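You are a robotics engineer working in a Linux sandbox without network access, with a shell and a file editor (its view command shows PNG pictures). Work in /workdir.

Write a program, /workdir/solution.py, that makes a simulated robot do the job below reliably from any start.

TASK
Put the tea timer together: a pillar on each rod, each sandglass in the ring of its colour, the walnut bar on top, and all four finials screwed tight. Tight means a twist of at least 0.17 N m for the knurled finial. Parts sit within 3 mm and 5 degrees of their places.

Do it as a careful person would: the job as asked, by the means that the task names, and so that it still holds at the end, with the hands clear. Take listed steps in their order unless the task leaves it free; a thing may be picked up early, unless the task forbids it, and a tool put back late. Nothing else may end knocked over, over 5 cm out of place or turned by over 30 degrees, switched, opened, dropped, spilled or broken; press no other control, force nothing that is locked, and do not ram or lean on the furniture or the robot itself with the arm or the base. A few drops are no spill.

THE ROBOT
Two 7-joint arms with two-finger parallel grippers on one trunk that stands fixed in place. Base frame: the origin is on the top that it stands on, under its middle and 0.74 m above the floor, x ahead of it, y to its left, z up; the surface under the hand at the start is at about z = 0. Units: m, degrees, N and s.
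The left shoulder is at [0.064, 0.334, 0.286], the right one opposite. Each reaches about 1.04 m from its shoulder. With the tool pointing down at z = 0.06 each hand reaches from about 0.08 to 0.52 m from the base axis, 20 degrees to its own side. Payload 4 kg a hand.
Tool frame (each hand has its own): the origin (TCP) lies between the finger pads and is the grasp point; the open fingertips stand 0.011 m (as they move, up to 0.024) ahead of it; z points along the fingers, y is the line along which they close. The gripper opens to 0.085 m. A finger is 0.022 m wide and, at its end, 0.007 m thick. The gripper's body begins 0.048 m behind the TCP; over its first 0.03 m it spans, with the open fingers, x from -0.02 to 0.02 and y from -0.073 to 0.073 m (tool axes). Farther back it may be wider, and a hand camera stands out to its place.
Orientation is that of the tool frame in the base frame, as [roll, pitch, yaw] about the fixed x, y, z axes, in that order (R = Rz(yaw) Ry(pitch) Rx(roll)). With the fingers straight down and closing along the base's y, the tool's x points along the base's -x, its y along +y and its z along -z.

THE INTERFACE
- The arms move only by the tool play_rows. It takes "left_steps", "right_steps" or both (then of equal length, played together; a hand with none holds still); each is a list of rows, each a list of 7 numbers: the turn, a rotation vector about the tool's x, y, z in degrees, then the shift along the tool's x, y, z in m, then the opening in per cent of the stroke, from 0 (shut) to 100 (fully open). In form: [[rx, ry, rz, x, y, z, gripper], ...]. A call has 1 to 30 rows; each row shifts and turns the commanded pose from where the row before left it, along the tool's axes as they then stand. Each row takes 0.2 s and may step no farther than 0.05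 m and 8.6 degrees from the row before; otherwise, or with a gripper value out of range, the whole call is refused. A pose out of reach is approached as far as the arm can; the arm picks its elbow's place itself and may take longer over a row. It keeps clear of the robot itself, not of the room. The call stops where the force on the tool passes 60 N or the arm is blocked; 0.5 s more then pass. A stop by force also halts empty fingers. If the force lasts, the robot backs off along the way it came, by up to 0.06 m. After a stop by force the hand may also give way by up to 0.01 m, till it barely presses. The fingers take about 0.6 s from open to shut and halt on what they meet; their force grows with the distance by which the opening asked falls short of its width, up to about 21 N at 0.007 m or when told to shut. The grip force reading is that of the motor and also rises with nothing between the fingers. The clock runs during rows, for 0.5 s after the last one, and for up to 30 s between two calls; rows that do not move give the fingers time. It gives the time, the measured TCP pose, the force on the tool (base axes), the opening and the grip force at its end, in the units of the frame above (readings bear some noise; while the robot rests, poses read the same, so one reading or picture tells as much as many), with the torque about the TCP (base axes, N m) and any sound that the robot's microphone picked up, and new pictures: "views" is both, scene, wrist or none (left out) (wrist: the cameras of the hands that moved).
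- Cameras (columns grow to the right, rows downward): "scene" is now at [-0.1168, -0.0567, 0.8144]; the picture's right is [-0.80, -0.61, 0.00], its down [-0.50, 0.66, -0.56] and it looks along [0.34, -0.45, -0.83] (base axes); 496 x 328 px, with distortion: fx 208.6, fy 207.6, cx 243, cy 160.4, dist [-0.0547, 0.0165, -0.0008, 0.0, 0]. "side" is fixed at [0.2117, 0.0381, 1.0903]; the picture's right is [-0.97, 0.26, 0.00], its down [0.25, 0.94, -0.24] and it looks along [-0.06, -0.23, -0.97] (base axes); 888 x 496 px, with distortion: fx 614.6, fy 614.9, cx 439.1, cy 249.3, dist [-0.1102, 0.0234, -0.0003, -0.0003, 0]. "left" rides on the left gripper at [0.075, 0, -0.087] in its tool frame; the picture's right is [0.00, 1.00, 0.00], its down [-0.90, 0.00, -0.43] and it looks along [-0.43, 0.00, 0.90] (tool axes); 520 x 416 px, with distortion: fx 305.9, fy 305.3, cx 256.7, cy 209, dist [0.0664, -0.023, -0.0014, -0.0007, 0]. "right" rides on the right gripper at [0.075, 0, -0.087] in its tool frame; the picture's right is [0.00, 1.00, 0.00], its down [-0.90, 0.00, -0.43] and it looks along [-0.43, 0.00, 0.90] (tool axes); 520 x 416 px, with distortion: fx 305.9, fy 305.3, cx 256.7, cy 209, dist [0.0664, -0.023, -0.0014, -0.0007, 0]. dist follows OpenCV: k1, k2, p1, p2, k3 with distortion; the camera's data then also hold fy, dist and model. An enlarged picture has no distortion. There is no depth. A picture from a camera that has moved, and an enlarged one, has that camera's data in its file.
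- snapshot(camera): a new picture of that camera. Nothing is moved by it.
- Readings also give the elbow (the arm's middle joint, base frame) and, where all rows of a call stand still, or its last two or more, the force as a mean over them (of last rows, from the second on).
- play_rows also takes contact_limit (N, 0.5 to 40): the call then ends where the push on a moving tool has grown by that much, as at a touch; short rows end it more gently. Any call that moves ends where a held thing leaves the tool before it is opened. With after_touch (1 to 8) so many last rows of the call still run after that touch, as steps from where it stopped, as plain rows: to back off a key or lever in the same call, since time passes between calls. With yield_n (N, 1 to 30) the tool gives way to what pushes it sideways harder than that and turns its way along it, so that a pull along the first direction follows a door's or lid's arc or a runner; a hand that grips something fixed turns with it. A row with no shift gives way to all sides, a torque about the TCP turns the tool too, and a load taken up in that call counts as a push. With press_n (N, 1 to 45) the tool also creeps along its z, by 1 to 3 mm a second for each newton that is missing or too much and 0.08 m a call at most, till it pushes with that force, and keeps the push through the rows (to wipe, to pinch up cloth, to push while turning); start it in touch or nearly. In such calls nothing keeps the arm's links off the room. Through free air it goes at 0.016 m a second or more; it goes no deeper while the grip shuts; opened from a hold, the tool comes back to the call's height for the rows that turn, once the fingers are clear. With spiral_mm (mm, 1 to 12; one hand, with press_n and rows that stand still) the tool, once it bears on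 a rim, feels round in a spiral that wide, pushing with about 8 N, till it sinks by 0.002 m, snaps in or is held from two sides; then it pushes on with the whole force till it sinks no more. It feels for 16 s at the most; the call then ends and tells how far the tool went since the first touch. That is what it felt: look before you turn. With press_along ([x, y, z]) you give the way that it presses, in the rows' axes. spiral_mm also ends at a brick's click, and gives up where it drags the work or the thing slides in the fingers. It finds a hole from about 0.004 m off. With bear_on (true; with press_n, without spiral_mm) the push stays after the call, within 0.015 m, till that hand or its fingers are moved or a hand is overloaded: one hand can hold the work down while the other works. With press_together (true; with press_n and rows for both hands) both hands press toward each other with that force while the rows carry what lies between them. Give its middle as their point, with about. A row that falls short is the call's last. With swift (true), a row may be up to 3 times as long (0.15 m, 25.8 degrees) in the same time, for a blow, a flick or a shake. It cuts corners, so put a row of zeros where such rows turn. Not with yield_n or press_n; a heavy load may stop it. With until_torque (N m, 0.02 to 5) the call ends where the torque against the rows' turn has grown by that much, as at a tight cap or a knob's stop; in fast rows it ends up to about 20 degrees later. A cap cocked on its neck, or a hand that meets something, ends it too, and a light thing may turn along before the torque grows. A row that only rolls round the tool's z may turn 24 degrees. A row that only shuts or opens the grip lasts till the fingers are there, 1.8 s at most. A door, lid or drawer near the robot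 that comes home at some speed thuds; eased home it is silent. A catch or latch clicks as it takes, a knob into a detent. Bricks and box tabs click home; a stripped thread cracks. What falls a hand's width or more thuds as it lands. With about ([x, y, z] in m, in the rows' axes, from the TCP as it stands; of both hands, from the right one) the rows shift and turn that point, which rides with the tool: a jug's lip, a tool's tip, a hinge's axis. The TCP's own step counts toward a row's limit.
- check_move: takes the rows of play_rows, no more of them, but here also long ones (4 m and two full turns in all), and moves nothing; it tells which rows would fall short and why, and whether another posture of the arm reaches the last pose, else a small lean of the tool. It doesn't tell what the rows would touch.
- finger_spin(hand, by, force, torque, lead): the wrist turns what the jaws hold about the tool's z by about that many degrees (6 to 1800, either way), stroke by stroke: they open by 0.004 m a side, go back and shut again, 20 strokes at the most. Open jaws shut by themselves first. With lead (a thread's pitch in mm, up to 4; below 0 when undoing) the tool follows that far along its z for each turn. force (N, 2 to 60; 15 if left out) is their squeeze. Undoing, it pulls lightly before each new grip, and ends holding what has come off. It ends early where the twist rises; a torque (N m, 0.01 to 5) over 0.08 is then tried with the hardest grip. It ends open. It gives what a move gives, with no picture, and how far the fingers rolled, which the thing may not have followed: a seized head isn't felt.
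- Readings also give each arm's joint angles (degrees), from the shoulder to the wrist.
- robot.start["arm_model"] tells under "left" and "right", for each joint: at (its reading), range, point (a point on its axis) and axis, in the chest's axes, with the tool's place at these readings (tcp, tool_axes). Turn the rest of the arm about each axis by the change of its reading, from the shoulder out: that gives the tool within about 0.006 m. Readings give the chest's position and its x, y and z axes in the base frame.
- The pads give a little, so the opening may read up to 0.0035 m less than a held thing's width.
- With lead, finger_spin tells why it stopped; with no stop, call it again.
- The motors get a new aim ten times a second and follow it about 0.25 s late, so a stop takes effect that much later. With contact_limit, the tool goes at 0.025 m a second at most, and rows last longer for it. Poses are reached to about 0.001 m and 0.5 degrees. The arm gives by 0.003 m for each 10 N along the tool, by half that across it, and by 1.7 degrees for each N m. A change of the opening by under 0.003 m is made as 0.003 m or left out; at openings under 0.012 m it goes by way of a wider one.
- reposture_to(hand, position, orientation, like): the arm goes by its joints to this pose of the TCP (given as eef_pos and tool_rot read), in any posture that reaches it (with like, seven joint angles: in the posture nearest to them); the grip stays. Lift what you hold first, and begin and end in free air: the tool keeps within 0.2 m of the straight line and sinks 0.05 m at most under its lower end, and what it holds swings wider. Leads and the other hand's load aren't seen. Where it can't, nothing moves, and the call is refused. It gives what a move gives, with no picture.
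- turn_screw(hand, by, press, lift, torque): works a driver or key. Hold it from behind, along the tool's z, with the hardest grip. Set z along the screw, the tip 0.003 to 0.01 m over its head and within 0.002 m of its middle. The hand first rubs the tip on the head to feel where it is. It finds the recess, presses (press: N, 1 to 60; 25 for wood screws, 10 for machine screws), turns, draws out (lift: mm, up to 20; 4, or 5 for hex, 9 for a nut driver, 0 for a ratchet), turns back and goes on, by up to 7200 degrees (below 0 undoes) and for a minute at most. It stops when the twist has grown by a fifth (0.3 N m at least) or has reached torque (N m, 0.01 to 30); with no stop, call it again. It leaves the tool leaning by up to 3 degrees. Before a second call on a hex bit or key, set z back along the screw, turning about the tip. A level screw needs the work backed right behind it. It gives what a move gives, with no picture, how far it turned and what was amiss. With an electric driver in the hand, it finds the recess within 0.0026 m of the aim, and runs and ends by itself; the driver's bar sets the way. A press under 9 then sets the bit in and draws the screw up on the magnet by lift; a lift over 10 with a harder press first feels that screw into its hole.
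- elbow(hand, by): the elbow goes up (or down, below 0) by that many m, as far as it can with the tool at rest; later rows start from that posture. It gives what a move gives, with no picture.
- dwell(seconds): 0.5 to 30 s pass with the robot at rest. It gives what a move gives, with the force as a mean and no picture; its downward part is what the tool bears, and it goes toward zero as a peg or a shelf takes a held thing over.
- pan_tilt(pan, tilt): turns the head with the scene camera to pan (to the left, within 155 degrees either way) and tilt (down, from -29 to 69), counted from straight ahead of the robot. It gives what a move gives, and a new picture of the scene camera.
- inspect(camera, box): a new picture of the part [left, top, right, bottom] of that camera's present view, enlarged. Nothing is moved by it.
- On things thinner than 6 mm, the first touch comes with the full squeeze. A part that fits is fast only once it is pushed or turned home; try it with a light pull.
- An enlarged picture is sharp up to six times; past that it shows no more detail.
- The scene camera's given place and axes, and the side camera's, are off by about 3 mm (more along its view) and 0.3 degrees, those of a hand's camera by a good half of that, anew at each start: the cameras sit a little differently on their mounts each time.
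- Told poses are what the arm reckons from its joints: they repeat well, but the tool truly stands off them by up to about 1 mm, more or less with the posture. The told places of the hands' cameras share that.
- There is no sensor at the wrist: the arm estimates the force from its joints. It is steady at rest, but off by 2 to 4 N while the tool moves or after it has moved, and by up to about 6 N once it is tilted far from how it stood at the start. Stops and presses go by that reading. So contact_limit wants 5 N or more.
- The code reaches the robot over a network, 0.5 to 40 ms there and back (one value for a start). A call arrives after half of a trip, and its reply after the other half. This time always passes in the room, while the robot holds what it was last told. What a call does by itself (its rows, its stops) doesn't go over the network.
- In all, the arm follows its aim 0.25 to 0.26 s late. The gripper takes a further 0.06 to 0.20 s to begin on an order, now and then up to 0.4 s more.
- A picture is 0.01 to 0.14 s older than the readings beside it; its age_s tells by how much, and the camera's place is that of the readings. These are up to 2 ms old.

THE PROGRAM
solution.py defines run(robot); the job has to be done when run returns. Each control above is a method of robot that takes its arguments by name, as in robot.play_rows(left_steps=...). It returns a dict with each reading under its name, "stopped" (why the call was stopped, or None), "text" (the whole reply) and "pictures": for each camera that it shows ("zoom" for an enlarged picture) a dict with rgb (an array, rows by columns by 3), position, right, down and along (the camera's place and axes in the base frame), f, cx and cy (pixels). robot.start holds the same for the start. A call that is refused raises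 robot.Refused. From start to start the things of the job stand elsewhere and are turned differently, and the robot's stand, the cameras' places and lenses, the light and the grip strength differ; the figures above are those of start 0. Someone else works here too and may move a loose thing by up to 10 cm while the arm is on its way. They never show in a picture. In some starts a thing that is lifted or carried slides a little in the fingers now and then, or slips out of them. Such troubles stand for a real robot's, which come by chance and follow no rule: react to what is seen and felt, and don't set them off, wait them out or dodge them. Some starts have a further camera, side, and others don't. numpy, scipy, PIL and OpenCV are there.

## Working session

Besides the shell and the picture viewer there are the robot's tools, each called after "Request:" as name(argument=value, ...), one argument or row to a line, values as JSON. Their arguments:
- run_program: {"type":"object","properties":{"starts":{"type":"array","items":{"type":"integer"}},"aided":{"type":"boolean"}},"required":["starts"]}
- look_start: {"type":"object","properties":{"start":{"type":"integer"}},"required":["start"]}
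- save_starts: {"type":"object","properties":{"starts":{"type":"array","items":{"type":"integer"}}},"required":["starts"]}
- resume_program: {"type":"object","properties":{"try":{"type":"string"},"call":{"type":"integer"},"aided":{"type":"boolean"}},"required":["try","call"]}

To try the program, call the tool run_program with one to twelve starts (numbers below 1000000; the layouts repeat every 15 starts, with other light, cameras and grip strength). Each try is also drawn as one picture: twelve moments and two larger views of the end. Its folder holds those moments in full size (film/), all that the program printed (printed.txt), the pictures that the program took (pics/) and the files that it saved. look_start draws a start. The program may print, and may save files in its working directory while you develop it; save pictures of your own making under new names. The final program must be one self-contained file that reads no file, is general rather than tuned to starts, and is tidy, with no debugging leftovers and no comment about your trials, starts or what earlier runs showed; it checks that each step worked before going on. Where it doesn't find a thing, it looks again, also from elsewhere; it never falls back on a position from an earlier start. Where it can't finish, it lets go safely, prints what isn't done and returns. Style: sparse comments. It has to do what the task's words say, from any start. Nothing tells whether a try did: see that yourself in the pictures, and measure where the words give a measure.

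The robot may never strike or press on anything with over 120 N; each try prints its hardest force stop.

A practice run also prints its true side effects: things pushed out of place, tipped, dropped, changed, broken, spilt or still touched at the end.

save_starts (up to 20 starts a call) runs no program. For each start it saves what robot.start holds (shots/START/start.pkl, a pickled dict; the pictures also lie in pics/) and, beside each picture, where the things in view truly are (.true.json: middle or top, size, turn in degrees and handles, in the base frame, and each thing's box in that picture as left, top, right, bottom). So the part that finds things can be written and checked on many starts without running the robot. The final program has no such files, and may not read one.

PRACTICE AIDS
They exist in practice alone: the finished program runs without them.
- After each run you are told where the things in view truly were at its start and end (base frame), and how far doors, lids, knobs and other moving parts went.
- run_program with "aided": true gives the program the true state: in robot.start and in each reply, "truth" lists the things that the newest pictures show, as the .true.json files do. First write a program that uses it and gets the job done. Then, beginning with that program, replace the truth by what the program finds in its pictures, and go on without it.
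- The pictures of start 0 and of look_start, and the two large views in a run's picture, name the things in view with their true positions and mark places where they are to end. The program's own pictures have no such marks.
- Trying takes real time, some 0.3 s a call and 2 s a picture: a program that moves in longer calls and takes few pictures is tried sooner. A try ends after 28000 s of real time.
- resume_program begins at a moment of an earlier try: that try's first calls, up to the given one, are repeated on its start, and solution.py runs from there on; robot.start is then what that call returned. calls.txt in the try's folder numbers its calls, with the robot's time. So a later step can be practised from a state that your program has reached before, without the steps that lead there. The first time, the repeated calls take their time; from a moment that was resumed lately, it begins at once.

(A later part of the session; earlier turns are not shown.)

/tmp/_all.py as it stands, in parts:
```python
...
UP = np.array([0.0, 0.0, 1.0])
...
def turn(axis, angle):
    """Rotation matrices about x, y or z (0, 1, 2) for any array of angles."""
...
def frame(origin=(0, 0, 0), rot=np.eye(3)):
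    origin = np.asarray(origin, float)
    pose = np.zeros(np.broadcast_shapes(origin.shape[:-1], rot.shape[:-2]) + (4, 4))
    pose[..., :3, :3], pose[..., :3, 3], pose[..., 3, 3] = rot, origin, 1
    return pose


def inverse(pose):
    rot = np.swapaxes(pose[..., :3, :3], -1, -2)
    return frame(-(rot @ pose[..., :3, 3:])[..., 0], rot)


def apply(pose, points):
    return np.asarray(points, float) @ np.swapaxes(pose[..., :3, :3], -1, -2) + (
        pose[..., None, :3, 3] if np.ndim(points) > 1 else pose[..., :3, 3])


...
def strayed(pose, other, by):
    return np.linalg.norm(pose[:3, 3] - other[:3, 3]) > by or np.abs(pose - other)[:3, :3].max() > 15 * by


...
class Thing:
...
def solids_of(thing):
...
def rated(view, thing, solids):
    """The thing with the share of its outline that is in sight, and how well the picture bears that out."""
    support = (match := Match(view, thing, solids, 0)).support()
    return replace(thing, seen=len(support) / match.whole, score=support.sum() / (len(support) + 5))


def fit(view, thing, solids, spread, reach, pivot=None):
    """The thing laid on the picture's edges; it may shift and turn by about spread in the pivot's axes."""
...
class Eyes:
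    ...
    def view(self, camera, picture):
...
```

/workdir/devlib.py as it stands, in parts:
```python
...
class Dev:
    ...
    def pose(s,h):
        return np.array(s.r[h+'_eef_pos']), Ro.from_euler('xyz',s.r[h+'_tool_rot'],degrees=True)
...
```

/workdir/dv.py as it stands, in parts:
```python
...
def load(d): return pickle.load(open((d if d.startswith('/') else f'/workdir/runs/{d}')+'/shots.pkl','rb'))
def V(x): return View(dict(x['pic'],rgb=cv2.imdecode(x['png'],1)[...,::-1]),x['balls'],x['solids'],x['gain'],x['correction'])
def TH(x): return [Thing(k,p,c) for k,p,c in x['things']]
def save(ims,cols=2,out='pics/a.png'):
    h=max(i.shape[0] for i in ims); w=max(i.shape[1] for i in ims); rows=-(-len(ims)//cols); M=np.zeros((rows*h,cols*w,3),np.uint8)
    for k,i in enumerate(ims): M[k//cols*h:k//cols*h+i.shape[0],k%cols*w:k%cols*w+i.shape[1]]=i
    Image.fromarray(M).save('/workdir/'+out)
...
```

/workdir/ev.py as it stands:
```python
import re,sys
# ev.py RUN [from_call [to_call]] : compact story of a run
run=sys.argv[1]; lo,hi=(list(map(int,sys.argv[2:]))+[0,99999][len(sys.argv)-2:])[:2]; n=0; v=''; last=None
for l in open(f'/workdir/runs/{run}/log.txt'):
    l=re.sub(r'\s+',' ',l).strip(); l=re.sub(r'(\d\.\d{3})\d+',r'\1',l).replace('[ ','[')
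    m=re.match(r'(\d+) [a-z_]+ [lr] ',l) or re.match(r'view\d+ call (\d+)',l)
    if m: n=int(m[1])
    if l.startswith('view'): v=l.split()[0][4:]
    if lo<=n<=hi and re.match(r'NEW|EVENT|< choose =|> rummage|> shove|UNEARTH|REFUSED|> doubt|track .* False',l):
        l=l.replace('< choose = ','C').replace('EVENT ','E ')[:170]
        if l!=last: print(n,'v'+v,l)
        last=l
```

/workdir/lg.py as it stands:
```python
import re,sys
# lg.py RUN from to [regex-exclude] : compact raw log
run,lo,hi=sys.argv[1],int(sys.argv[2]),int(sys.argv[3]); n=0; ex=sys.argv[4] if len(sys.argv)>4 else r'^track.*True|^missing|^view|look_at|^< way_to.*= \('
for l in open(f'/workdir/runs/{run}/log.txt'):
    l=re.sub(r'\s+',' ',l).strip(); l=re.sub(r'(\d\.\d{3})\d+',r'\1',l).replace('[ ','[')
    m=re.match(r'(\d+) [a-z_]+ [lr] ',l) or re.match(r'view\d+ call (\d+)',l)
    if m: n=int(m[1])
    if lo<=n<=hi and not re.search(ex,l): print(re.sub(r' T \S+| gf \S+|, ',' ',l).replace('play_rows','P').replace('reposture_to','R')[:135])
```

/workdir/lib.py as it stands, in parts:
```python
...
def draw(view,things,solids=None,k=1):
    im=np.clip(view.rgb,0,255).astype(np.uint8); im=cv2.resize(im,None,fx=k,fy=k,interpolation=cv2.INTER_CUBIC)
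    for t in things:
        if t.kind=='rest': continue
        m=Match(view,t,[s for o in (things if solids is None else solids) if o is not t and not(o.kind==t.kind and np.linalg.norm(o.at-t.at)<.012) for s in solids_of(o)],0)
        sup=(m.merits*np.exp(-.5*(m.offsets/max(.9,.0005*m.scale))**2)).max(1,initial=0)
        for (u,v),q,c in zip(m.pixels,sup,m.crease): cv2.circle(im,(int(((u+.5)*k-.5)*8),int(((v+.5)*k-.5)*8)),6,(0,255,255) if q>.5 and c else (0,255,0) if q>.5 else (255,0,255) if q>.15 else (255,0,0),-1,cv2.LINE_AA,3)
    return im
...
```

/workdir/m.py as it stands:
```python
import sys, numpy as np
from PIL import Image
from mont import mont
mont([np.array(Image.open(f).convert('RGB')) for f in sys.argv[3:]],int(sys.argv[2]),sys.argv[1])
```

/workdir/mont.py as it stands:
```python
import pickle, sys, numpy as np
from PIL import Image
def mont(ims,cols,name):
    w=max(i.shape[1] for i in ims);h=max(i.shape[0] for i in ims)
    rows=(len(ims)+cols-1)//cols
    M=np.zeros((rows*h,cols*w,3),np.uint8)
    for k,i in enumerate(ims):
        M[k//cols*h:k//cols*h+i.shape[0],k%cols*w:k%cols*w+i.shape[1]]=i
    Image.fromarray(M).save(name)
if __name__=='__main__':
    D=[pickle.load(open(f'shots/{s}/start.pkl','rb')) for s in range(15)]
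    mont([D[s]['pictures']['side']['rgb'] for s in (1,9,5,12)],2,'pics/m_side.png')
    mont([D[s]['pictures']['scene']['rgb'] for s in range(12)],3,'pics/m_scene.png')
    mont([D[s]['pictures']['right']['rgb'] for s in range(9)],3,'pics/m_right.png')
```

```bash
cd /workdir && python3 lg.py 024_start54 371 381 "track|view|missing" | cut -c1-230 | head -24; echo; python3 lg.py 024_start46 1041 1050 "track|view|missing" | cut -c1-230 | head -20; python3 ev.py 024_start46 2>/dev/null | grep -v "UNEARTH.* no \|NEW\|rummage\|track" | cut -c1-170 | head -24 | tail -16; python3 dv.py 024_start54 95r 96r 97r; cp pics/a.png pics/b.png; python3 dv.py 024_start46 271r 272r 273r; python3 m.py pics/c.png 1 pics/b.png pics/a.png
```

```text
UNEARTH pillar [95 96 97] [0.063 0.02 0. ] YES sc 0.74 tilt 90 true [0.045 0.033 0.008] tilt 90 yaw -126.0 err [0. 1. -0.]
> confirm(())
< shove = True [37.7s]
> choose((<pillar [0.010 0.059 0.008 ] tilt 90.0 yaw -126.3 sc 0.74/0.86>) (slot(pillar,-0.03)))
> shove(<pillar [0.010 0.059 0.008 ] tilt 90.0 yaw -126.3 sc 0.74/0.86>)
< shove = False [2.7s]
> set_aside(<pillar [0.010 0.059 0.008 ] tilt 90.0 yaw -126.3 sc 0.74/0.86>)
> choose((<pillar [0.010 0.059 0.008 ] tilt 90.0 yaw -126.3 sc 0.74/0.86>) (slot(pillar,-0.03)))
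> shove(<pillar [0.010 0.059 0.008 ] tilt 90.0 yaw -126.3 sc 0.74/0.86>)
372 P r 863.8 [0.217 -0.069 0.199] [-179.9 35.2 -30.0] F [1.1 -0.2 2.3]  gap 0.0 
> approach(right stop([0.018 0.074 0.026],cost 4.2))
373 R r 867.6 [-0.007 0.093 0.183] [-137.6 18.0 69.5] F [4.8 0.0 0.1]  gap 0.0  [68.3 33.9 -2.1 104.3 -45.8 67.3 20.5]
375 P r 874.4 [-0.007 0.093 0.026] [-137.6 18.0 69.5] F [0.5 0.4 2.9]  gap 0.0  {'contact_limit': 12.0}
376 P r 876.5 [0.018 0.074 0.025] [-137.6 18.0 69.4] F [0.4 0.7 1.5]  gap 0.0  {'contact_limit': 9.0}
377 P r 877.3 [0.014 0.077 0.025] [-137.6 18.0 69.4] F [0.5 0.3 1.4]  gap 0.0 
> let_go()
378 P r 878.2 [0.014 0.077 0.026] [-137.6 18.0 69.5] F [0.5 0.5 3.6]  gap 0.012 
379 P r 885.1 [0.014 0.076 0.184] [-137.7 18.0 69.4] F [1.7 -0.1 -0.6]  gap 0.012  {'contact_limit': 15.0}
> search()

UNEARTH yellow sandglass [271 272 273] [0.116 -0.072 0. ] YES sc 0.56 tilt 90 true [0.135 -0.025 0.037] tilt 90 yaw 158.0 err [-1. -1. 
> confirm(())
< shove = True [22.1s]
> choose((<yellow sandglass [0.152 0.018 0.038 ] tilt 90.0 yaw -21.8 sc 0.56/1.00>) (slot(glass,-0.06) slot(glass,0.0) slot(glass,0.06)
> shove(<yellow sandglass [0.152 0.018 0.038 ] tilt 90.0 yaw -21.8 sc 0.56/1.00>)
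1042 P l 2667.1 [0.105 -0.065 0.199] [179.9 0.0 150.0] F [-0.7 0.7 0.1]  gap 0.0 
> approach(left stop([0.186 0.043 0.049],cost 7.7))
1043 R l 2676.7 [0.207 0.095 0.206] [-132.3 29.5 6.5] F [-2.6 0.0 -2.2]  gap 0.0  [58.6 43.3 0.2 87.2 0.8 103.7 -51.7]
1045 P l 2683.5 [0.207 0.095 0.048] [-132.2 29.5 6.5] F [-2.0 0.4 -0.3]  gap 0.0  {'contact_limit': 12.0}
1046 P l 2686.4 [0.186 0.043 0.049] [-132.3 29.5 6.4] F [0.3 2.2 -1.7]  gap 0.0  {'contact_limit': 9.0}
1047 P l 2687.2 [0.187 0.047 0.049] [-132.3 29.5 6.5] F [-0.6 -0.1 -0.9]  gap 0.0 
> let_go()
1048 P l 2688.1 [0.187 0.048 0.049] [-132.2 29.5 6.5] F [-0.4 0.7 0.9]  gap 0.012 
1049 P l 2694.0 [0.188 0.047 0.185] [-132.3 29.5 6.4] F [-2.2 -1.0 -2.4]  gap 0.012  {'contact_limit': 15.0}
> search()
153 v44 C(<yellow sandglass [0.013 0.195 -0. ] tilt 0.0 yaw 0.0 sc 0.49/1.00>, plan(right,cost 0.8,lean 0), slot(glass,0.0), None)
166 v47 E INJECT yellow sandglass 0.92 [0.16 0. 0.25]
166 v47 E Trouble the yellow sandglass slipped out of the fingers
194 v58 UNEARTH yellow sandglass [56, 57, 58] [0.159 0.004 0. ] YES sc 0.49 tilt 90 true [0.135, -0.025, 0.037] tilt 90 yaw 158.0 err [-1. -1. 1.]
194 v58 > shove(<yellow sandglass [0.152 0.017 0.038 ] tilt 90.0 yaw 156.6 sc 0.49/0.46>)
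251 v77 UNEARTH yellow sandglass [75, 76, 77] [0.114 -0.072 0. ] YES sc 0.59 tilt 90 true [0.135, -0.025, 0.037] tilt 90 yaw 158.0 err [-0. -0. 1.]
251 v77 > shove(<yellow sandglass [0.152 0.018 0.038 ] tilt 90.0 yaw 158.1 sc 0.59/1.00>)
280 v84 UNEARTH yellow sandglass [82, 83, 84] [0.116 -0.072 0. ] YES sc 0.61 tilt 90 true [0.135, -0.025, 0.037] tilt 90 yaw 158.0 err [-0. -0. 1.]
280 v84 > shove(<yellow sandglass [0.116 -0.069 0.038 ] tilt 90.0 yaw -22.0 sc 0.61/1.00>)
308 v91 UNEARTH yellow sandglass [89, 90, 91] [0.116 -0.072 0. ] YES sc 0.61 tilt 90 true [0.135, -0.025, 0.037] tilt 90 yaw 158.0 err [-1. -0. 1.]
308 v91 > shove(<yellow sandglass [0.152 0.018 0.038 ] tilt 90.0 yaw 158.2 sc 0.61/0.59>)
336 v98 UNEARTH yellow sandglass [96, 97, 98] [0.116 -0.072 0. ] YES sc 0.59 tilt 90 true [0.135, -0.025, 0.037] tilt 90 yaw 158.0 err [-0. -0. 1.]
336 v98 > shove(<yellow sandglass [0.116 -0.069 0.038 ] tilt 90.0 yaw 158.1 sc 0.59/1.00>)
364 v105 UNEARTH yellow sandglass [103, 104, 105] [0.116 -0.072 0. ] YES sc 0.59 tilt 90 true [0.135, -0.025, 0.037] tilt 90 yaw 158.0 err [-0. -0. 1.]
364 v105 > shove(<yellow sandglass [0.116 -0.069 0.038 ] tilt 90.0 yaw 158.0 sc 0.59/1.00>)
392 v112 UNEARTH yellow sandglass [110, 111, 112] [0.116 -0.072 0. ] YES sc 0.58 tilt 90 true [0.135, -0.025, 0.037] tilt 90 yaw 158.0 err [-0. -0. 1.]
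```

View /workdir/pics/c.png

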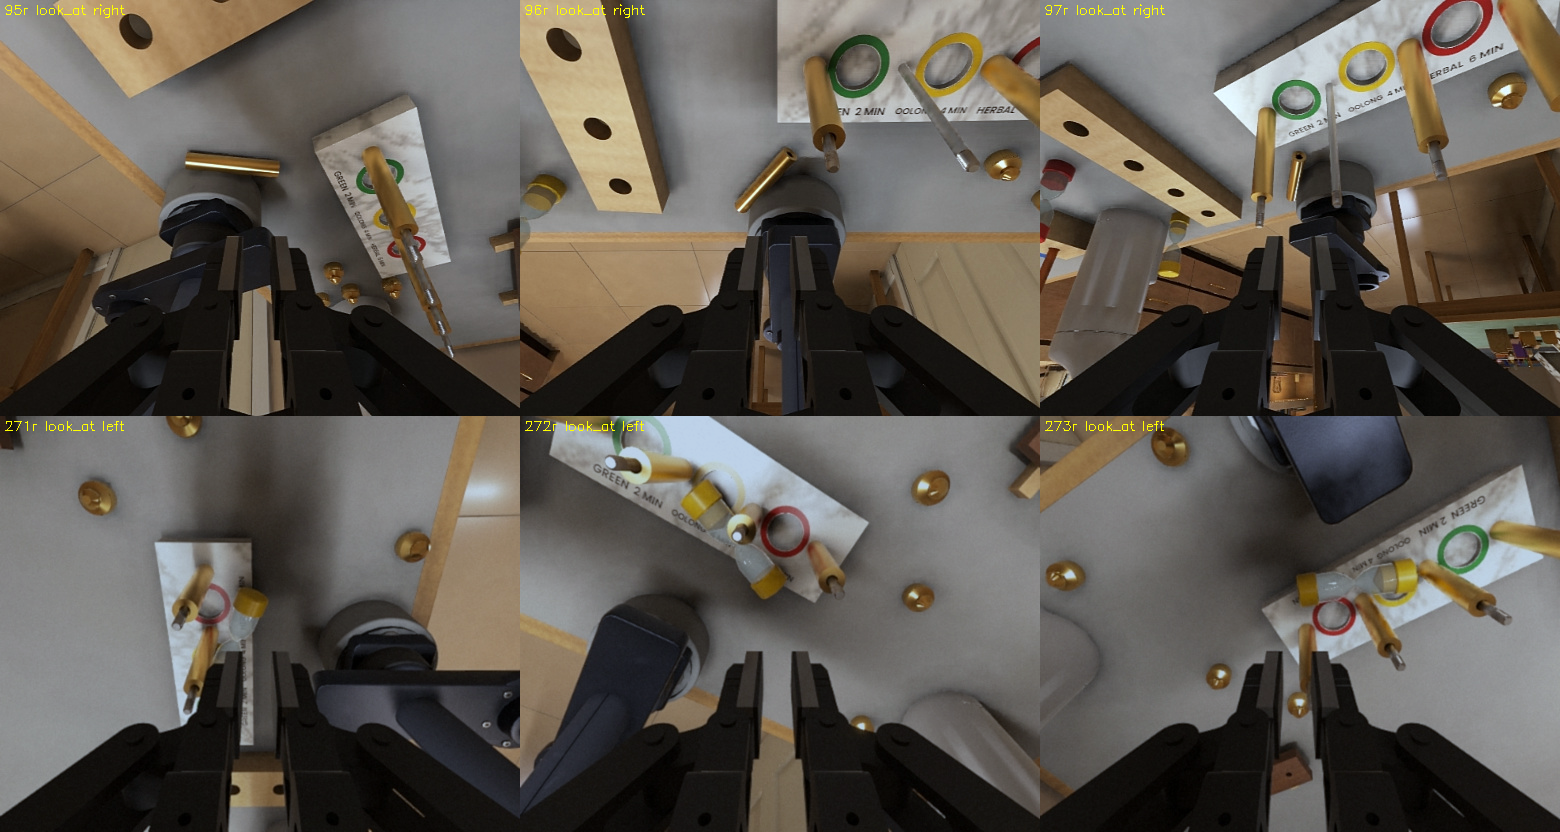

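```bash
cd /workdir && cat > t27.py <<'E'
from dv import *
# held pose vs truth for leaning grasps
for run in sys.argv[1:]:
    S=load(run); last=None
    for i,x in enumerate(S[:-1]):
        for h,(kind,col,g) in x['held'].items():
            if x['camera']!=h or abs(g[2,2])>0.93 or not x['truth']: continue
            p=x['tools'][h]@g; th=Thing(kind,p,col)
            T=[t for t in x['truth'] if {'glass':'sandglass','bar':'top bar','pillar':'brass pillar'}.get(kind,kind) in t['name']]
            t=min(T,key=lambda t:np.linalg.norm(th.middle-t['centre']),default=None)
            if not t or np.linalg.norm(th.middle-t['centre'])>.04: continue
            g2=S[i+1]['held'].get(h,(0,0,g))[2]; t2=Thing(kind,x['tools'][h]@g2,col)
            e=lambda a:((a.middle-t['centre'])@x['tools'][h][:3,:3]*1e3).round(0)
            tl=lambda a:round(np.degrees(np.arccos(a.pose[2,2].clip(-1,1))))
            if x['tag']=='take' or strayed(g,g2,.001) or last!=x['tag'] and x['tag']=='insert': print(run[9:],i,x['tag'],kind,'lean',round(np.degrees(np.arctan2(g[0,2],-g[2,2]))),'before',e(th),tl(th),'after',e(t2),tl(t2),'true tilt',t['tilt'])
            last=x['tag']
E
python3 t27.py 024_start45 024_start47 024_start54 024_start42 024_start49 024_start44 | grep pillar | head -70
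```

```text
45 69 take pillar lean -40 before [-0.  1. -2.] 90 after [-4.  2.  4.] 97 true tilt 90
45 72 insert pillar lean -47 before [-3. -0.  6.] 0 after [-3. -0.  6.] 0 true tilt 173
45 74 insert pillar lean -47 before [-3. -0.  6.] 0 after [-5. -1.  6.] 3 true tilt 170
45 75 insert pillar lean -44 before [-3. -1.  6.] 0 after [-4. -1.  6.] 2 true tilt 171
45 76 put pillar lean -43 before [-5. -1.  8.] 0 after [-4. -1.  8.] 1 true tilt 174
45 77 insert pillar lean -43 before [-5. -1.  7.] 0 after [-5. -1.  7.] 0 true tilt 173
45 97 take pillar lean -40 before [-0.  0.  0.] 90 after [-1. -0.  0.] 90 true tilt 90
45 99 put pillar lean -40 before [-1. -0.  0.] 0 after [-0. -0.  3.] 2 true tilt 180
45 100 insert pillar lean -38 before [-1. -0.  3.] 0 after [-1. -0.  3.] 0 true tilt 178
45 193 take pillar lean -30 before [ 1. -1. -1.] 0 after [ 1. -1. -1.] 0 true tilt 0
45 196 insert pillar lean -30 before [ 0. -0. -0.] 0 after [ 0. -0. -0.] 0 true tilt 0
54 55 take pillar lean -50 before [ 0. -1.  0.] 90 after [-1. -0.  1.] 92 true tilt 90
54 58 insert pillar lean -52 before [-1. -0.  1.] 0 after [-1. -0.  1.] 0 true tilt 2
54 77 take pillar lean 50 before [-0.  1. -0.] 90 after [1. 1. 1.] 87 true tilt 90
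54 80 insert pillar lean 47 before [2. 1. 0.] 0 after [2. 1. 1.] 0 true tilt 3
42 22 take pillar lean 50 before [-0.  1. -0.] 90 after [-0.  1. -0.] 90 true tilt 90
42 25 insert pillar lean 49 before [ 1. -1.  0.] 0 after [ 2. -1. -1.] 0 true tilt 1
42 48 take pillar lean 100 before [ 2. -0. -0.] 90 after [ 0. -1.  3.] 89 true tilt 90
42 50 insert pillar lean 99 before [ 0. -1.  2.] 90 after [ 0. -1.  2.] 90 true tilt 89
42 54 take pillar lean -30 before [ 1. -1.  1.] 90 after [ 1. -1.  1.] 90 true tilt 90
42 56 put pillar lean -30 before [-1.  1.  2.] 0 after [-1.  0.  1.] 1 true tilt 0
42 57 insert pillar lean -31 before [-0.  0. -1.] 0 after [-0.  0. -1.] 0 true tilt 1
49 56 take pillar lean 70 before [-0.  0.  1.] 90 after [-0.  0.  1.] 90 true tilt 90
49 58 insert pillar lean 70 before [-1.  0.  1.] 90 after [-1.  0.  1.] 90 true tilt 90
49 71 take pillar lean -40 before [-1. -0. -0.] 90 after [-1.  1. -0.] 90 true tilt 90
49 74 insert pillar lean -40 before [-1. -0. -1.] 0 after [-1. -0. -1.] 0 true tilt 0
44 59 take pillar lean 120 before [ 0. -0. -1.] 99 after [-2.  0.  2.] 105 true tilt 81
44 60 put pillar lean 126 before [-3.  1.  2.] 90 after [-7.  0.  8.] 86 true tilt 96
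44 62 insert pillar lean 122 before [-6. -0.  9.] 90 after [-6. -0.  9.] 90 true tilt 92
44 75 take pillar lean -60 before [-1.  0. -0.] 90 after [-1. -0. -0.] 90 true tilt 90
44 77 put pillar lean -60 before [-1.  0. -0.] 0 after [-0. -0.  0.] 1 true tilt 1
44 78 insert pillar lean -60 before [-0. -1. -1.] 0 after [-0. -1. -1.] 0 true tilt 1
```

```bash
cd /workdir && cat > t28.py <<'E'
from dv import *
# score gains in gauge for leaning grasps
ims=[]
for run in sys.argv[1:]:
    S=load(run)
    for i,x in enumerate(S[:-1]):
        for h,(kind,col,g) in x['held'].items():
            if x['camera']!=h or abs(g[2,2])>0.93 or not x['truth']: continue
            g2=S[i+1]['held'].get(h,(0,0,g))[2]
            if not strayed(g,g2,.0014): continue
            tool=x['tools'][h]; thing=Thing(kind,tool@g,col); view=V(x); solids=[s for t in TH(x) if np.linalg.norm(t.middle-thing.middle)>.01 for s in solids_of(t)]
            T=[t for t in x['truth'] if {'glass':'sandglass','bar':'top bar','pillar':'brass pillar'}.get(kind,kind) in t['name']]
            t=min(T,key=lambda t:np.linalg.norm(thing.middle-t['centre']),default=None)
            if not t: continue
            a,b=rated(view,thing,solids),rated(view,replace(thing,pose=tool@g2),solids)
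            e=lambda a:round(np.linalg.norm(a.middle-t['centre'])*1e3,1)
            print(run[9:],i,x['tag'],kind,'lean',round(np.degrees(np.arctan2(g[0,2],-g[2,2]))),f'sc {a.score:.2f}->{b.score:.2f} seen {a.seen:.2f} err',e(a),e(b))
            if kind=='pillar': ims.append(draw(view,[thing],[]))
save(ims[:6],3)
E
python3 t28.py 024_start45 024_start47 024_start54 024_start42 024_start49 024_start44 024_start43
```

```text
45 69 take pillar lean -40 sc 0.49->0.63 seen 0.82 err 2.0 6.1
45 74 insert pillar lean -47 sc 0.33->0.58 seen 0.95 err 6.3 7.9
45 75 insert pillar lean -44 sc 0.42->0.56 seen 0.94 err 6.9 7.6
45 99 put pillar lean -40 sc 0.40->0.57 seen 0.89 err 1.3 3.1
47 85 take glass lean -80 sc 0.46->0.72 seen 0.40 err 2.5 2.7
47 91 take glass lean -30 sc 0.49->0.74 seen 0.81 err 1.8 2.0
47 105 take glass lean -40 sc 0.38->0.55 seen 0.86 err 0.5 0.4
47 107 put glass lean -39 sc 0.39->0.60 seen 0.84 err 0.4 1.9
47 139 put glass lean 130 sc 0.67->0.72 seen 0.29 err 0.8 5.3
47 161 take glass lean -40 sc 0.28->0.79 seen 0.83 err 1.3 0.3
47 163 put glass lean -38 sc 0.24->0.72 seen 0.84 err 1.6 1.2
54 55 take pillar lean -50 sc 0.49->0.71 seen 0.78 err 0.7 1.4
54 77 take pillar lean 50 sc 0.37->0.50 seen 0.86 err 0.8 1.7
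42 25 insert pillar lean 49 sc 0.33->0.45 seen 0.93 err 1.0 2.3
42 48 take pillar lean 100 sc 0.29->0.61 seen 0.61 err 2.4 2.7
42 56 put pillar lean -30 sc 0.37->0.67 seen 0.83 err 2.4 1.0
42 94 take glass lean 60 sc 0.46->0.76 seen 0.78 err 2.3 1.6
42 208 take finial lean -60 sc 0.36->0.51 seen 0.78 err 0.9 5.3
42 214 take finial lean -30 sc 0.55->0.60 seen 0.73 err 2.2 4.5
42 216 put finial lean -32 sc 0.54->0.64 seen 0.72 err 3.5 1.5
49 95 insert glass lean -29 sc 0.36->0.43 seen 0.60 err 0.9 1.4
44 59 take pillar lean 120 sc 0.47->0.67 seen 0.46 err 0.7 2.9
44 60 put pillar lean 126 sc 0.60->0.74 seen 0.45 err 3.5 10.7
44 123 take glass lean -40 sc 0.27->0.52 seen 0.84 err 1.3 1.4
44 125 put glass lean -37 sc 0.26->0.68 seen 0.84 err 2.6 1.6
43 22 take pillar lean -90 sc 0.57->0.73 seen 0.86 err 0.7 1.8
43 79 put glass lean -80 sc 0.31->0.62 seen 0.78 err 2.6 1.4
43 84 take glass lean -30 sc 0.49->0.68 seen 0.80 err 1.1 1.4
43 109 take glass lean -50 sc 0.52->0.67 seen 0.28 err 0.8 8.1
43 217 take glass lean -47 sc 0.01->0.01 seen 0.49 err 205.7 200.8
43 218 take finial lean -40 sc 0.60->0.71 seen 0.75 err 1.6 1.9
43 225 take finial lean -40 sc 0.63->0.73 seen 0.77 err 2.0 2.4
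```

```bash
cd /workdir && cat > t29.py <<'E'
from dv import *
import os
# gauge variants on leaning grasps
if not os.path.exists('/tmp/lean.pkl'):
    C=[]
    for run in glob.glob('/workdir/runs/024_*')+['/workdir/runs/023_start41','/workdir/runs/023_start38']:
        S=load(run); cur=None
        for i,x in enumerate(S[:-1]):
            if not x['held']: cur=None
            for h,(kind,col,g) in x['held'].items():
                if x['camera']!=h or not x['truth'] or x['tag'] not in('take','put','insert'): continue
                if x['tag']=='take' and abs(g[2,2])<.93: cur=[]; C.append((run[-2:]+':%d'%i,h,kind,col,g,cur))
                if cur is not None and len(cur)<3: cur.append(x)
    pickle.dump(C,open('/tmp/lean.pkl','wb'))
C=pickle.load(open('/tmp/lean.pkl','rb'))
def gauge(view,thing,tool,solids,mode):
    swing=0; pads=frame(apply(tool,0.01*UP),turn(2,np.arctan2(tool[1,1],tool[0,1])-np.pi/2))
    if mode==0: return rated(view,thing,solids)
    if mode==1: found=fit(view,thing,solids,(0,0.0003,0,0.004,0.01,swing),0.003,pads)
    else: found=fit(view,thing,solids,(0.0005,0.001,0,0,0.01,0.01),0.003,frame(pads[:3,3],view.pose[:3,:3]))
    seeds=[replace(thing,pose=pads@frame(-drop*UP,turn(1,tilt))@inverse(pads)@thing.pose) for tilt in (0,-0.12,0.12) for drop in (0,0.007)]
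    for sideways in (0,0.003):
        slid=max((fit(view,seed,solids,(sideways,0.0003,0.005,0.004,0.1,swing),0.006,pads) for seed in seeds),key=lambda s:s.score)
        if slid.score>found.score+(0.05 if mode<3 else .2)+20*sideways and strayed(slid.pose,found.pose,0.0014): found=slid
    return found
tot=[]
for name,h,kind,col,g0,X in C:
    row=[]
    for mode in range(4):
        g=g0; sc=1
        for x in X:
            tool=x['tools'][h]; thing=Thing(kind,tool@g,col); solids=[s for t in TH(x) if np.linalg.norm(t.middle-thing.middle)>.02 for s in solids_of(t)]
            f=gauge(V(x),thing,tool,solids,mode); g=inverse(tool)@f.pose; sc=min(sc,f.score)
        T=[t for t in x['truth'] if {'glass':'sandglass','bar':'top bar','pillar':'brass pillar'}.get(kind,kind) in t['name']]
        t=min(T,key=lambda t:np.linalg.norm(thing.middle-t['centre']),default=None)
        if not t or np.linalg.norm(thing.middle-t['centre'])>.04: break
        tl=np.degrees(np.arccos(abs(f.pose[2,2]).clip(0,1))); row.append((np.linalg.norm(f.middle-t['centre'])*1e3,abs(tl-min(t['tilt'],180-t['tilt'])),sc))
    else: tot.append(row); print(name,kind,len(X),' | '.join(f'{a:.1f}mm {b:.0f}° {c:.2f}' for a,b,c in row))
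print(np.mean(tot,0).round(2))
E
time python3 t29.py
```

```text
42:22 pillar 3 0.7mm 0° 0.28 | 2.4mm 1° 0.35 | 1.3mm 0° 0.46 | 1.3mm 0° 0.46
42:48 pillar 3 2.4mm 0° 0.29 | 1.8mm 6° 0.54 | 2.2mm 0° 0.53 | 2.2mm 0° 0.53
42:54 pillar 3 0.9mm 0° 0.42 | 1.3mm 0° 0.67 | 1.2mm 0° 0.69 | 1.3mm 1° 0.57
42:94 glass 3 3.1mm 1° 0.46 | 0.6mm 0° 0.63 | 0.6mm 0° 0.67 | 3.2mm 1° 0.47
42:105 glass 3 1.2mm 0° 0.58 | 1.0mm 0° 0.59 | 0.9mm 0° 0.66 | 0.9mm 0° 0.66
42:208 finial 3 1.4mm 0° 0.36 | 4.7mm 4° 0.52 | 4.8mm 3° 0.52 | 1.5mm 0° 0.37
42:214 finial 3 1.1mm 0° 0.42 | 3.3mm 5° 0.56 | 0.9mm 0° 0.59 | 0.9mm 0° 0.59
47:85 glass 3 1.8mm 2° 0.30 | 1.9mm 2° 0.53 | 1.4mm 1° 0.54 | 0.7mm 1° 0.55
47:91 glass 3 1.4mm 0° 0.43 | 1.5mm 2° 0.49 | 1.6mm 2° 0.50 | 1.3mm 0° 0.53
47:105 glass 3 0.6mm 0° 0.30 | 2.1mm 2° 0.48 | 1.4mm 3° 0.47 | 1.3mm 0° 0.40
47:138 glass 3 0.7mm 1° 0.52 | 4.7mm 5° 0.52 | 3.4mm 4° 0.55 | 0.5mm 1° 0.55
47:161 glass 3 0.8mm 0° 0.28 | 0.7mm 2° 0.47 | 0.6mm 1° 0.56 | 0.5mm 1° 0.55
44:59 pillar 3 1.3mm 1° 0.47 | 10.7mm 3° 0.67 | 10.5mm 2° 0.67 | 1.3mm 1° 0.57
44:75 pillar 3 1.5mm 1° 0.28 | 0.8mm 1° 0.60 | 1.1mm 1° 0.63 | 1.1mm 1° 0.63
44:117 glass 3 1.0mm 0° 0.45 | 0.6mm 0° 0.49 | 0.5mm 0° 0.62 | 0.5mm 0° 0.62
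44:123 glass 3 1.7mm 0° 0.20 | 0.9mm 2° 0.52 | 2.3mm 3° 0.52 | 0.6mm 2° 0.43
49:56 pillar 3 1.1mm 0° 0.43 | 1.1mm 0° 0.44 | 1.2mm 0° 0.45 | 1.2mm 0° 0.45
49:71 pillar 3 1.4mm 0° 0.36 | 0.7mm 0° 0.58 | 1.0mm 1° 0.65 | 1.0mm 1° 0.65
49:92 glass 3 0.7mm 0° 0.36 | 0.9mm 1° 0.38 | 0.5mm 0° 0.41 | 0.5mm 0° 0.41
45:69 pillar 3 1.1mm 0° 0.49 | 0.8mm 0° 0.58 | 0.7mm 0° 0.62 | 0.7mm 0° 0.62
45:97 pillar 3 1.3mm 1° 0.42 | 2.7mm 2° 0.57 | 2.5mm 2° 0.57 | 0.9mm 1° 0.46
45:193 pillar 3 0.5mm 0° 0.67 | 0.6mm 0° 0.69 | 0.8mm 0° 0.73 | 0.8mm 0° 0.73
54:55 pillar 3 0.6mm 0° 0.49 | 1.3mm 2° 0.71 | 0.4mm 0° 0.72 | 0.4mm 0° 0.72
54:77 pillar 3 0.7mm 0° 0.26 | 2.4mm 2° 0.46 | 0.7mm 1° 0.53 | 0.7mm 1° 0.53
54:163 glass 3 1.2mm 0° 0.28 | 1.2mm 1° 0.45 | 1.8mm 1° 0.53 | 1.3mm 0° 0.45
54:177 glass 3 0.8mm 0° 0.40 | 1.0mm 1° 0.44 | 1.0mm 0° 0.47 | 1.0mm 0° 0.47
54:210 finial 1 0.5mm 1° 0.70 | 0.9mm 3° 0.82 | 0.9mm 3° 0.82 | 0.5mm 1° 0.73
43:22 pillar 3 1.0mm 0° 0.57 | 2.0mm 1° 0.73 | 1.2mm 2° 0.73 | 0.9mm 0° 0.64
43:28 pillar 3 0.9mm 1° 0.59 | 1.2mm 1° 0.72 | 1.1mm 1° 0.72 | 1.1mm 1° 0.72
43:78 glass 3 2.2mm 3° 0.14 | 2.3mm 1° 0.62 | 1.7mm 2° 0.58 | 1.7mm 2° 0.58
43:84 glass 3 1.6mm 0° 0.44 | 1.6mm 2° 0.55 | 1.8mm 1° 0.58 | 0.5mm 1° 0.52
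43:109 glass 3 4.5mm 6° 0.00 | 11.6mm 9° 0.00 | 4.4mm 6° 0.00 | 4.4mm 6° 0.00
43:218 finial 3 1.5mm 0° 0.30 | 1.7mm 2° 0.43 | 2.0mm 3° 0.71 | 1.8mm 0° 0.65
43:225 finial 3 1.6mm 0° 0.46 | 3.0mm 1° 0.66 | 2.3mm 0° 0.63 | 2.3mm 0° 0.63
41:25 pillar 3 0.7mm 0° 0.55 | 0.7mm 0° 0.60 | 0.5mm 0° 0.57 | 0.5mm 0° 0.57
41:40 pillar 1 0.5mm 0° 0.59 | 0.9mm 0° 0.83 | 0.9mm 0° 0.84 | 0.9mm 0° 0.84
41:51 pillar 3 0.7mm 0° 0.64 | 0.8mm 1° 0.79 | 0.7mm 0° 0.79 | 0.7mm 0° 0.79
38:65 glass 3 0.6mm 0° 0.42 | 0.8mm 2° 0.54 | 0.9mm 2° 0.56 | 0.6mm 0° 0.42
[[1.25 0.59 0.41]
 [2.08 1.73 0.56]
 [1.68 1.32 0.59]
 [1.15 0.7  0.56]]
real	0m59.472s
user	0m59.554s
sys	0m0.092s
```

```bash
cd /workdir && cat > t30.py <<'E'
import sys,re
for r in sys.argv[1:]:
    last={'l':0,'r':0}; ctx=''
    for l in open(f'runs/{r}/log.txt'):
        l=l.strip()
        if l.startswith('> ') and not l.startswith('> approach'): ctx=l[:28]
        m=re.match(r'(\d+) (reposture_to|finger_spin) (.) .*\[([^\]]*)\]$',l)
        if m:
            q=[float(x) for x in m[4].split(',')]
            if abs(q[2]-last[m[3]])>12: print(r[9:],m[1],m[2][:6],m[3],ctx,[round(x) for x in q])
            last[m[3]]=q[2]
E
python3 t30.py 023_start30 023_start32 023_start33 023_start31 023_start39 023_start35| head -70
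```

```text
30 32 repost l > park(left, [..], [..]) [119, 0, -11, 100, 0, 80, 88]
30 33 repost r > park(left, [..], [..]) [17, -4, -14, 127, -2, 57, -47]
30 34 repost r > park(left, [..], [..]) [34, 1, -29, 120, 1, 59, -3]
30 46 repost r > put(right, slot(pillar,0.0 [-3, -2, 7, 123, 0, 59, 2]
30 180 repost r > put(right, slot(glass,0.06 [54, -2, 14, 120, -4, 70, -24]
30 181 repost r > put(right, slot(glass,0.06 [27, 0, 37, 119, -4, 70, -26]
30 193 repost r > park(right, [..], [..]) [-7, 5, 19, 106, -2, 73, -25]
30 194 repost r > park(right, [..], [..]) [-40, 12, 0, 92, 0, 76, -25]
30 354 repost r > take(<finial [ 0.329  -0.5 [-7, 10, 17, 118, -1, 57, -39]
30 355 repost r > take(<finial [ 0.329  -0.5 [-37, 20, 1, 108, 0, 62, 1]
30 449 finger r > screw(slot(finial,0.03)) [-68, 16, -78, 138, 24, 42, -33]
30 458 repost r > take(<finial [ 0.3051 -0.5 [-47, 23, 0, 103, 0, 64, 2]
30 558 finger l > park(right, [..], [..]) [89, 56, 40, 53, -33, 80, -6]
30 567 repost l > park(left, [..], [..]) [62, 56, -41, 47, 34, 88, 26]
30 568 repost l > park(left, [..], [..]) [65, 32, -24, 69, 20, 79, 9]
30 569 repost l > park(left, [..], [..]) [78, 12, -2, 92, 0, 76, 0]
30 683 finger l > park(right, [..], [..]) [89, 46, 24, 69, -18, 68, -79]
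32 32 repost l > park(left, [..], [..]) [114, 1, -16, 99, 0, 80, 88]
32 33 repost r > park(left, [..], [..]) [12, -2, -20, 124, -2, 57, -48]
32 34 repost r > park(left, [..], [..]) [59, 5, -4, 116, 0, 60, -4]
32 44 repost r > put(right, slot(pillar,0.0 [39, 1, 13, 120, 0, 60, 0]
32 63 repost l > park(right, [..], [..]) [71, 19, -19, 74, 12, 98, 112]
32 64 repost l > park(right, [..], [..]) [32, 42, -37, 44, 24, 100, 123]
32 65 repost l > park(right, [..], [..]) [82, 26, -2, 86, 1, 68, -9]
32 175 repost r > park(left, [..], [..]) [73, -1, -15, 118, 0, 62, 9]
32 376 repost r > take(<finial [ 0.2606 -0.5 [0, 6, 30, 124, -2, 54, -48]
32 377 repost r > take(<finial [ 0.2606 -0.5 [-46, 12, 2, 119, -4, 58, -17]
32 474 finger r > screw(slot(finial,0.03)) [-68, 15, -78, 138, 22, 41, -32]
32 483 repost r > take(<finial [ 0.3315 -0.5 [-37, 20, 1, 107, 0, 63, 1]
32 582 finger l > park(right, [..], [..]) [90, 56, 40, 53, -33, 80, -3]
32 591 repost l > park(left, [..], [..]) [54, 57, -43, 46, 38, 86, 0]
32 592 repost l > park(left, [..], [..]) [74, 23, -14, 80, 13, 81, 10]
32 593 repost l > park(left, [..], [..]) [91, 12, 1, 92, 0, 76, 0]
32 707 finger l > park(right, [..], [..]) [88, 46, 21, 68, -16, 68, -76]
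33 14 repost r > park(right, [..], [..]) [-19, -1, 22, 101, 0, 80, -132]
33 23 repost r > park(left, [..], [..]) [9, -9, 2, 134, 1, 55, 100]
33 33 repost l > park(left, [..], [..]) [119, 0, -11, 100, 0, 80, 89]
33 34 repost r > park(left, [..], [..]) [19, -4, -12, 126, -2, 57, -47]
33 44 repost r > put(right, slot(pillar,0.0 [38, 0, 13, 121, 1, 59, -4]
33 95 repost l > park(left, [..], [..]) [115, 1, -15, 99, 0, 80, 0]
33 96 repost r > park(left, [..], [..]) [11, 1, -12, 110, 0, 74, 0]
33 106 repost r > put(right, slot(pillar,0.0 [45, 1, 12, 121, 0, 68, 0]
33 107 repost r > put(right, slot(pillar,0.0 [27, -1, 28, 123, 1, 68, 0]
33 177 repost r > park(left, [..], [..]) [43, 0, 4, 109, 0, 76, -3]
33 187 repost r > put(right, slot(glass,0.06 [58, -1, 20, 118, -2, 71, -15]
33 212 repost r > park(right, [..], [..]) [-50, 12, 1, 92, 0, 76, 0]
33 368 finger r > screw(slot(finial,0.09)) [-28, 9, -21, 132, 5, 39, 25]
33 380 repost r > take(<finial [ 0.3121 -0.4 [13, 7, 34, 124, 0, 55, -39]
33 381 repost r > take(<finial [ 0.3121 -0.4 [-28, 14, 1, 117, -1, 60, -1]
33 446 repost r > put(right, slot(finial,-0. [-4, 0, -18, 133, 0, 56, 1]
33 459 repost r > park(right, [..], [..]) [-35, -10, 0, 121, 0, 66, 14]
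33 534 finger l > park(right, [..], [..]) [69, 54, -14, 52, 12, 75, 54]
33 539 finger l > park(right, [..], [..]) [94, 60, 54, 53, -45, 84, -71]
33 551 repost l > park(left, [..], [..]) [67, 32, -19, 64, 17, 84, 12]
33 552 repost l > park(left, [..], [..]) [78, 12, -3, 92, 1, 76, -1]
33 652 finger r > screw(slot(finial,0.03)) [-24, 4, -25, 139, 2, 38, -105]
33 714 finger r > screw(slot(finial,0.03)) [-66, 38, -98, 138, 46, 59, 17]
33 726 repost r > park(right, [..], [..]) [-63, 0, -12, 100, 0, 80, -73]
33 736 repost r > park(right, [..], [..]) [-40, -28, 0, 110, 0, 98, -72]
33 834 finger l > screw(slot(finial,-0.09)) [87, 46, 19, 68, -15, 68, -63]
31 65 repost l > park(left, [..], [..]) [-4, 0, 17, 100, 0, 80, 91]
31 111 repost l > park(left, [..], [..]) [-39, 12, 1, 92, 0, 76, 92]
31 371 repost l > take(<finial [ 0.2465 -0.1 [47, 36, -33, 86, 19, 60, 14]
31 372 repost l > take(<finial [ 0.2465 -0.1 [67, 33, -2, 84, 1, 63, -2]
31 475 repost l > park(left, [..], [..]) [24, 0, -5, 100, 0, 80, 0]
31 476 repost r > park(right, [..], [..]) [110, -5, -4, 112, 0, 88, 36]
31 478 repost r > park(right, [..], [..]) [55, 0, 25, 100, 0, 80, 0]
31 580 finger l > screw(slot(finial,-0.09)) [46, 9, -23, 132, 6, 39, 10]
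31 590 repost l > park(right, [..], [..]) [43, 26, -47, 103, 15, 58, 90]
31 591 repost l > park(right, [..], [..]) [87, 32, -14, 83, 9, 61, 124]
```

```bash
cd /workdir && sed -n '550,570p' runs/023_start30/calls.txt | cut -c1-200; python3 lg.py 023_start30 548 568 "track|view|missing" | cut -c1-200
```

```text
550 894.7 s play_rows
551 895.4 s play_rows
552 896.6 s play_rows
553 899.2 s play_rows
554 900.3 s play_rows
555 900.3 s snapshot
556 903.0 s play_rows
557 903.7 s play_rows
558 917.9 s finger_spin
559 918.0 s snapshot
560 920.0 s play_rows
561 920.7 s play_rows
562 921.6 s play_rows
563 924.2 s play_rows
564 925.1 s play_rows
565 926.1 s play_rows
566 927.1 s play_rows
567 928.4 s reposture_to
568 930.2 s reposture_to
569 932.0 s reposture_to
570 933.7 s reposture_to
548 P l 891.0 [0.23 -0.286 0.149] [-179.8 0.0 -124.8] F [0.8 0.1 -0.3]  gap 0.025 
549 P l 892.1 [0.230 -0.286 0.149] [-179.8 0.0 -124.8] F [2.6 -0.5 -0.8]  gap 0.038 
550 P l 894.7 [0.229 -0.286 0.150] [179.9 0.3 35.7] F [0.8 -1.5 -1.6]  gap 0.038 
551 P l 895.4 [0.23 -0.286 0.149] [-180.0 0.2 35.4] F [1.0 -1.3 -1.6]  gap 0.038 
552 P l 896.6 [0.230 -0.286 0.150] [179.9 0.2 35.3] F [1.6 -1.7 -1.7]  gap 0.025 
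553 P l 899.2 [0.229 -0.286 0.149] [-179.8 -0.2 -124.9] F [-1.9 -2.1 -1.6]  gap 0.025 
554 P l 900.3 [0.230 -0.286 0.15] [179.8 0.0 -124.6] F [0.6 -0.9 -1.1]  gap 0.037 
556 P l 903.0 [0.229 -0.285 0.148] [-179.9 0.1 35.5] F [0.6 -0.4 -2.1]  gap 0.037 
557 P l 903.7 [0.229 -0.286 0.149] [-179.9 0.1 35.2] F [0.7 -0.7 -1.5]  gap 0.037 
558 finger_spin l 917.9 [0.23 -0.286 0.149] [179.9 0.1 -51.6] F [1.3 0.4 -0.7]  gap 0.038  {'by': 160.0 'torque': 0.22} ['fingers rolle
TWIST left 0.22 True 72 [(82.0 0.136) -45.0] [(3.0 0.135) -45.0]
560 P l 920.0 [0.229 -0.287 0.149] [179.9 0.2 35.8] F [2.3 -0.5 0.6]  gap 0.038 
561 P l 920.7 [0.230 -0.286 0.148] [179.9 0.2 35.6] F [1.4 -0.5 1.3]  gap 0.038 
562 P l 921.6 [0.230 -0.286 0.148] [-180.0 0.2 35.6] F [1.1 -0.3 2.3]  gap 0.025 
563 P l 924.2 [0.23 -0.286 0.148] [-180.0 -0.1 -124.1] F [-0.4 1.2 -0.9]  gap 0.025 
564 P l 925.1 [0.230 -0.286 0.149] [180.0 -0.1 -124.7] F [0.9 -1.0 -1.0]  gap 0.037 
565 P l 926.1 [0.229 -0.287 0.198] [180.0 -0.1 -124.7] F [2.5 -1.0 -1.2]  gap 0.037 
> choose((<finial [0.265 -0.465 0. ] tilt 0.0 yaw 0.0 sc 0.60/1.00>) (slot(finial,-0.09)))
< choose = (<finial [0.265 -0.465 0. ] tilt 0.0 yaw 0.0 sc 0.60/1.00> plan(right,cost 2.1,lean 20) slot(finial,-0.09) None)
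> take(<finial [0.265 -0.465 0. ] tilt 0.0 yaw 0.0 sc 0.60/1.00> plan(right,cost 2.1,lean 20))
566 P r 927.1 [0.249 -0.489 0.276] [-180.0 0.0 -39.2] F [0.7 -1.1 -1.3]  gap 0.037 
> approach(right stop([0.269 -0.468 0.028],cost 0.1))
> park(left [..] [..])
< way_to(left [-1.396 0.209 0. 1.605 0. 1.326 0. ]) = ([-1.038 1.021 -0.867 0.785 0.706 1.549 0.567] [-1.075 0.960 -0.709 0.829 0.593 1
567 R l 928.4 [0.230 -0.274 0.194] [-179.5 2.6 -116.8] F [1.3 -1.7 0.5]  gap 0.037  [61.9 56.1 -40.6 46.7 34.4 87.8 26.4]
568 R l 930.2 [0.196 -0.188 0.293] [-172.9 -1.0 -98.4] F [0.5 0.9 -0.9]  gap 0.037  [65.4 31.8 -24.4 69.2 19.6 79.4 8.9]
```

```bash
cd /workdir && grep -n "blocked\|passed its" runs/024_start47/log.txt | cut -c1-100 | head -5; python3 t30.py 024_start47 | grep " l " | awk '{ if ($0 ~ /, -?([4-9][0-9]|1[0-9][0-9]), 1[234][0-9],/) print }' | head; python3 ev.py 024_start47 2>/dev/null | grep -v "UNEARTH.* no \|NEW\|rummage\|track\|lean 0), slot" | cut -c1-150 | sed -n '1,50p' | grep "C(\|Trouble\|Blocked" | grep -v slipped
```

```text
998:    498 play_rows l 926.2 [0.3587, -0.0063, 0.0747] [180.0, -42.8, -45.8] F [-4.7, -3.9, 0.9] T 
90 v25 C(<pillar [0.155 -0.101 0.012 ] tilt 0.7 yaw 47.8 sc 0.32/0.73>, plan(right,cost 1.2,lean 10), slot(pillar,0.03), None) [1.7s]
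118 v32 C(<pillar [0.076 -0.185 0.012 ] tilt 0.5 yaw 47.7 sc 0.45/0.75>, plan(left,cost 1.7,lean 10), slot(pillar,-0.09), None)
207 v55 C(<green sandglass [0.223 -0.254 0.049] tilt 112.7 yaw 155.2 sc 0.61/1.00>, plan(left,cost 10.1,lean 3), None, [0.399 -0.017 0.014 ]) [6.4s]
216 v57 E Trouble something was in the way to the green sandglass
238 v64 C(<green sandglass [0.310 -0.263 0.012] tilt 65.7 yaw -139.5 sc 0.57/1.00>, plan(right,cost 10.4,lean 4), None, [0.487 -0.098 0.014 ]) [4.3s]
246 v66 E Trouble something was in the way to the green sandglass
266 v73 C(<green sandglass [0.310 -0.262 0.012] tilt 67.0 yaw 110.6 sc 0.56/1.00>, plan(right,cost 10.2,lean 13), None, [0.487 -0.098 0.014 ]) [6.3s]
274 v75 E Trouble something was in the way to the green sandglass
294 v82 C(<green sandglass [0.310 -0.262 0.012] tilt 66.4 yaw 55.4 sc 0.55/1.00>, plan(left,cost 10.3,lean 14), None, [0.487 -0.098 0.014 ]) [5.5s]
323 v88 C(<green sandglass [0.487 -0.100 0.014 ] tilt 90.0 yaw -57.5 sc 0.55/1.00>, plan(right,cost 1.2,lean 60), slot(glass,-0.06), None)
378 v102 C(<yellow sandglass [-0.011 -0.277 -0. ] tilt 0.0 yaw -0.0 sc 0.65/1.00>, plan(right,cost 13.9,lean 40), slot(glass,0.0), None) [1.5s]
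410 v110 C(<walnut bar [0.480 -0.427 0.014 ] tilt 0.0 yaw 117.9 sc 0.83/1.00>, plan(right,cost 1.1,lean 10), slot(bar,0), None)
449 v123 E Trouble the red sandglass is not in its place
478 v135 C(<red sandglass [0.281 -0.360 0.044] tilt 109.6 yaw 25.1 sc 0.56/1.00>, plan(left,cost 11.8,lean 20), None, [0.306 0.053 0.014 ]) [2.8s]
498 v139 E Trouble the left hand met something on its way
499 v139 E Trouble the red sandglass could not be brought over its place
525 v147 C(<red sandglass [0.339 0.046 0.014 ] tilt 90.0 yaw -28.6 sc 0.56/1.00>, plan(left,cost 2.8,lean 0), None, [0.219 0.125 0.014 ]) [9.0s]
533 v149 C(<red sandglass [0.340 0.045 0.014 ] tilt 90.0 yaw -33.7 sc 0.56/1.00>, plan(right,cost 3.0,lean 0), None, [0.219 0.125 0.014 ]) [10.7s]
562 v158 C(<red sandglass [0.269 0.093 0.014 ] tilt 90.0 yaw 55.0 sc 0.67/1.00>, plan(right,cost 1.4,lean 50), slot(glass,0.06), None)
714 v201 C(<finial [0.261 -0.517 -0. ] tilt 0.0 yaw -0.0 sc 0.76/1.00>, plan(right,cost 1.8,lean 10), slot(finial,0.03), None) [2.9s]
```

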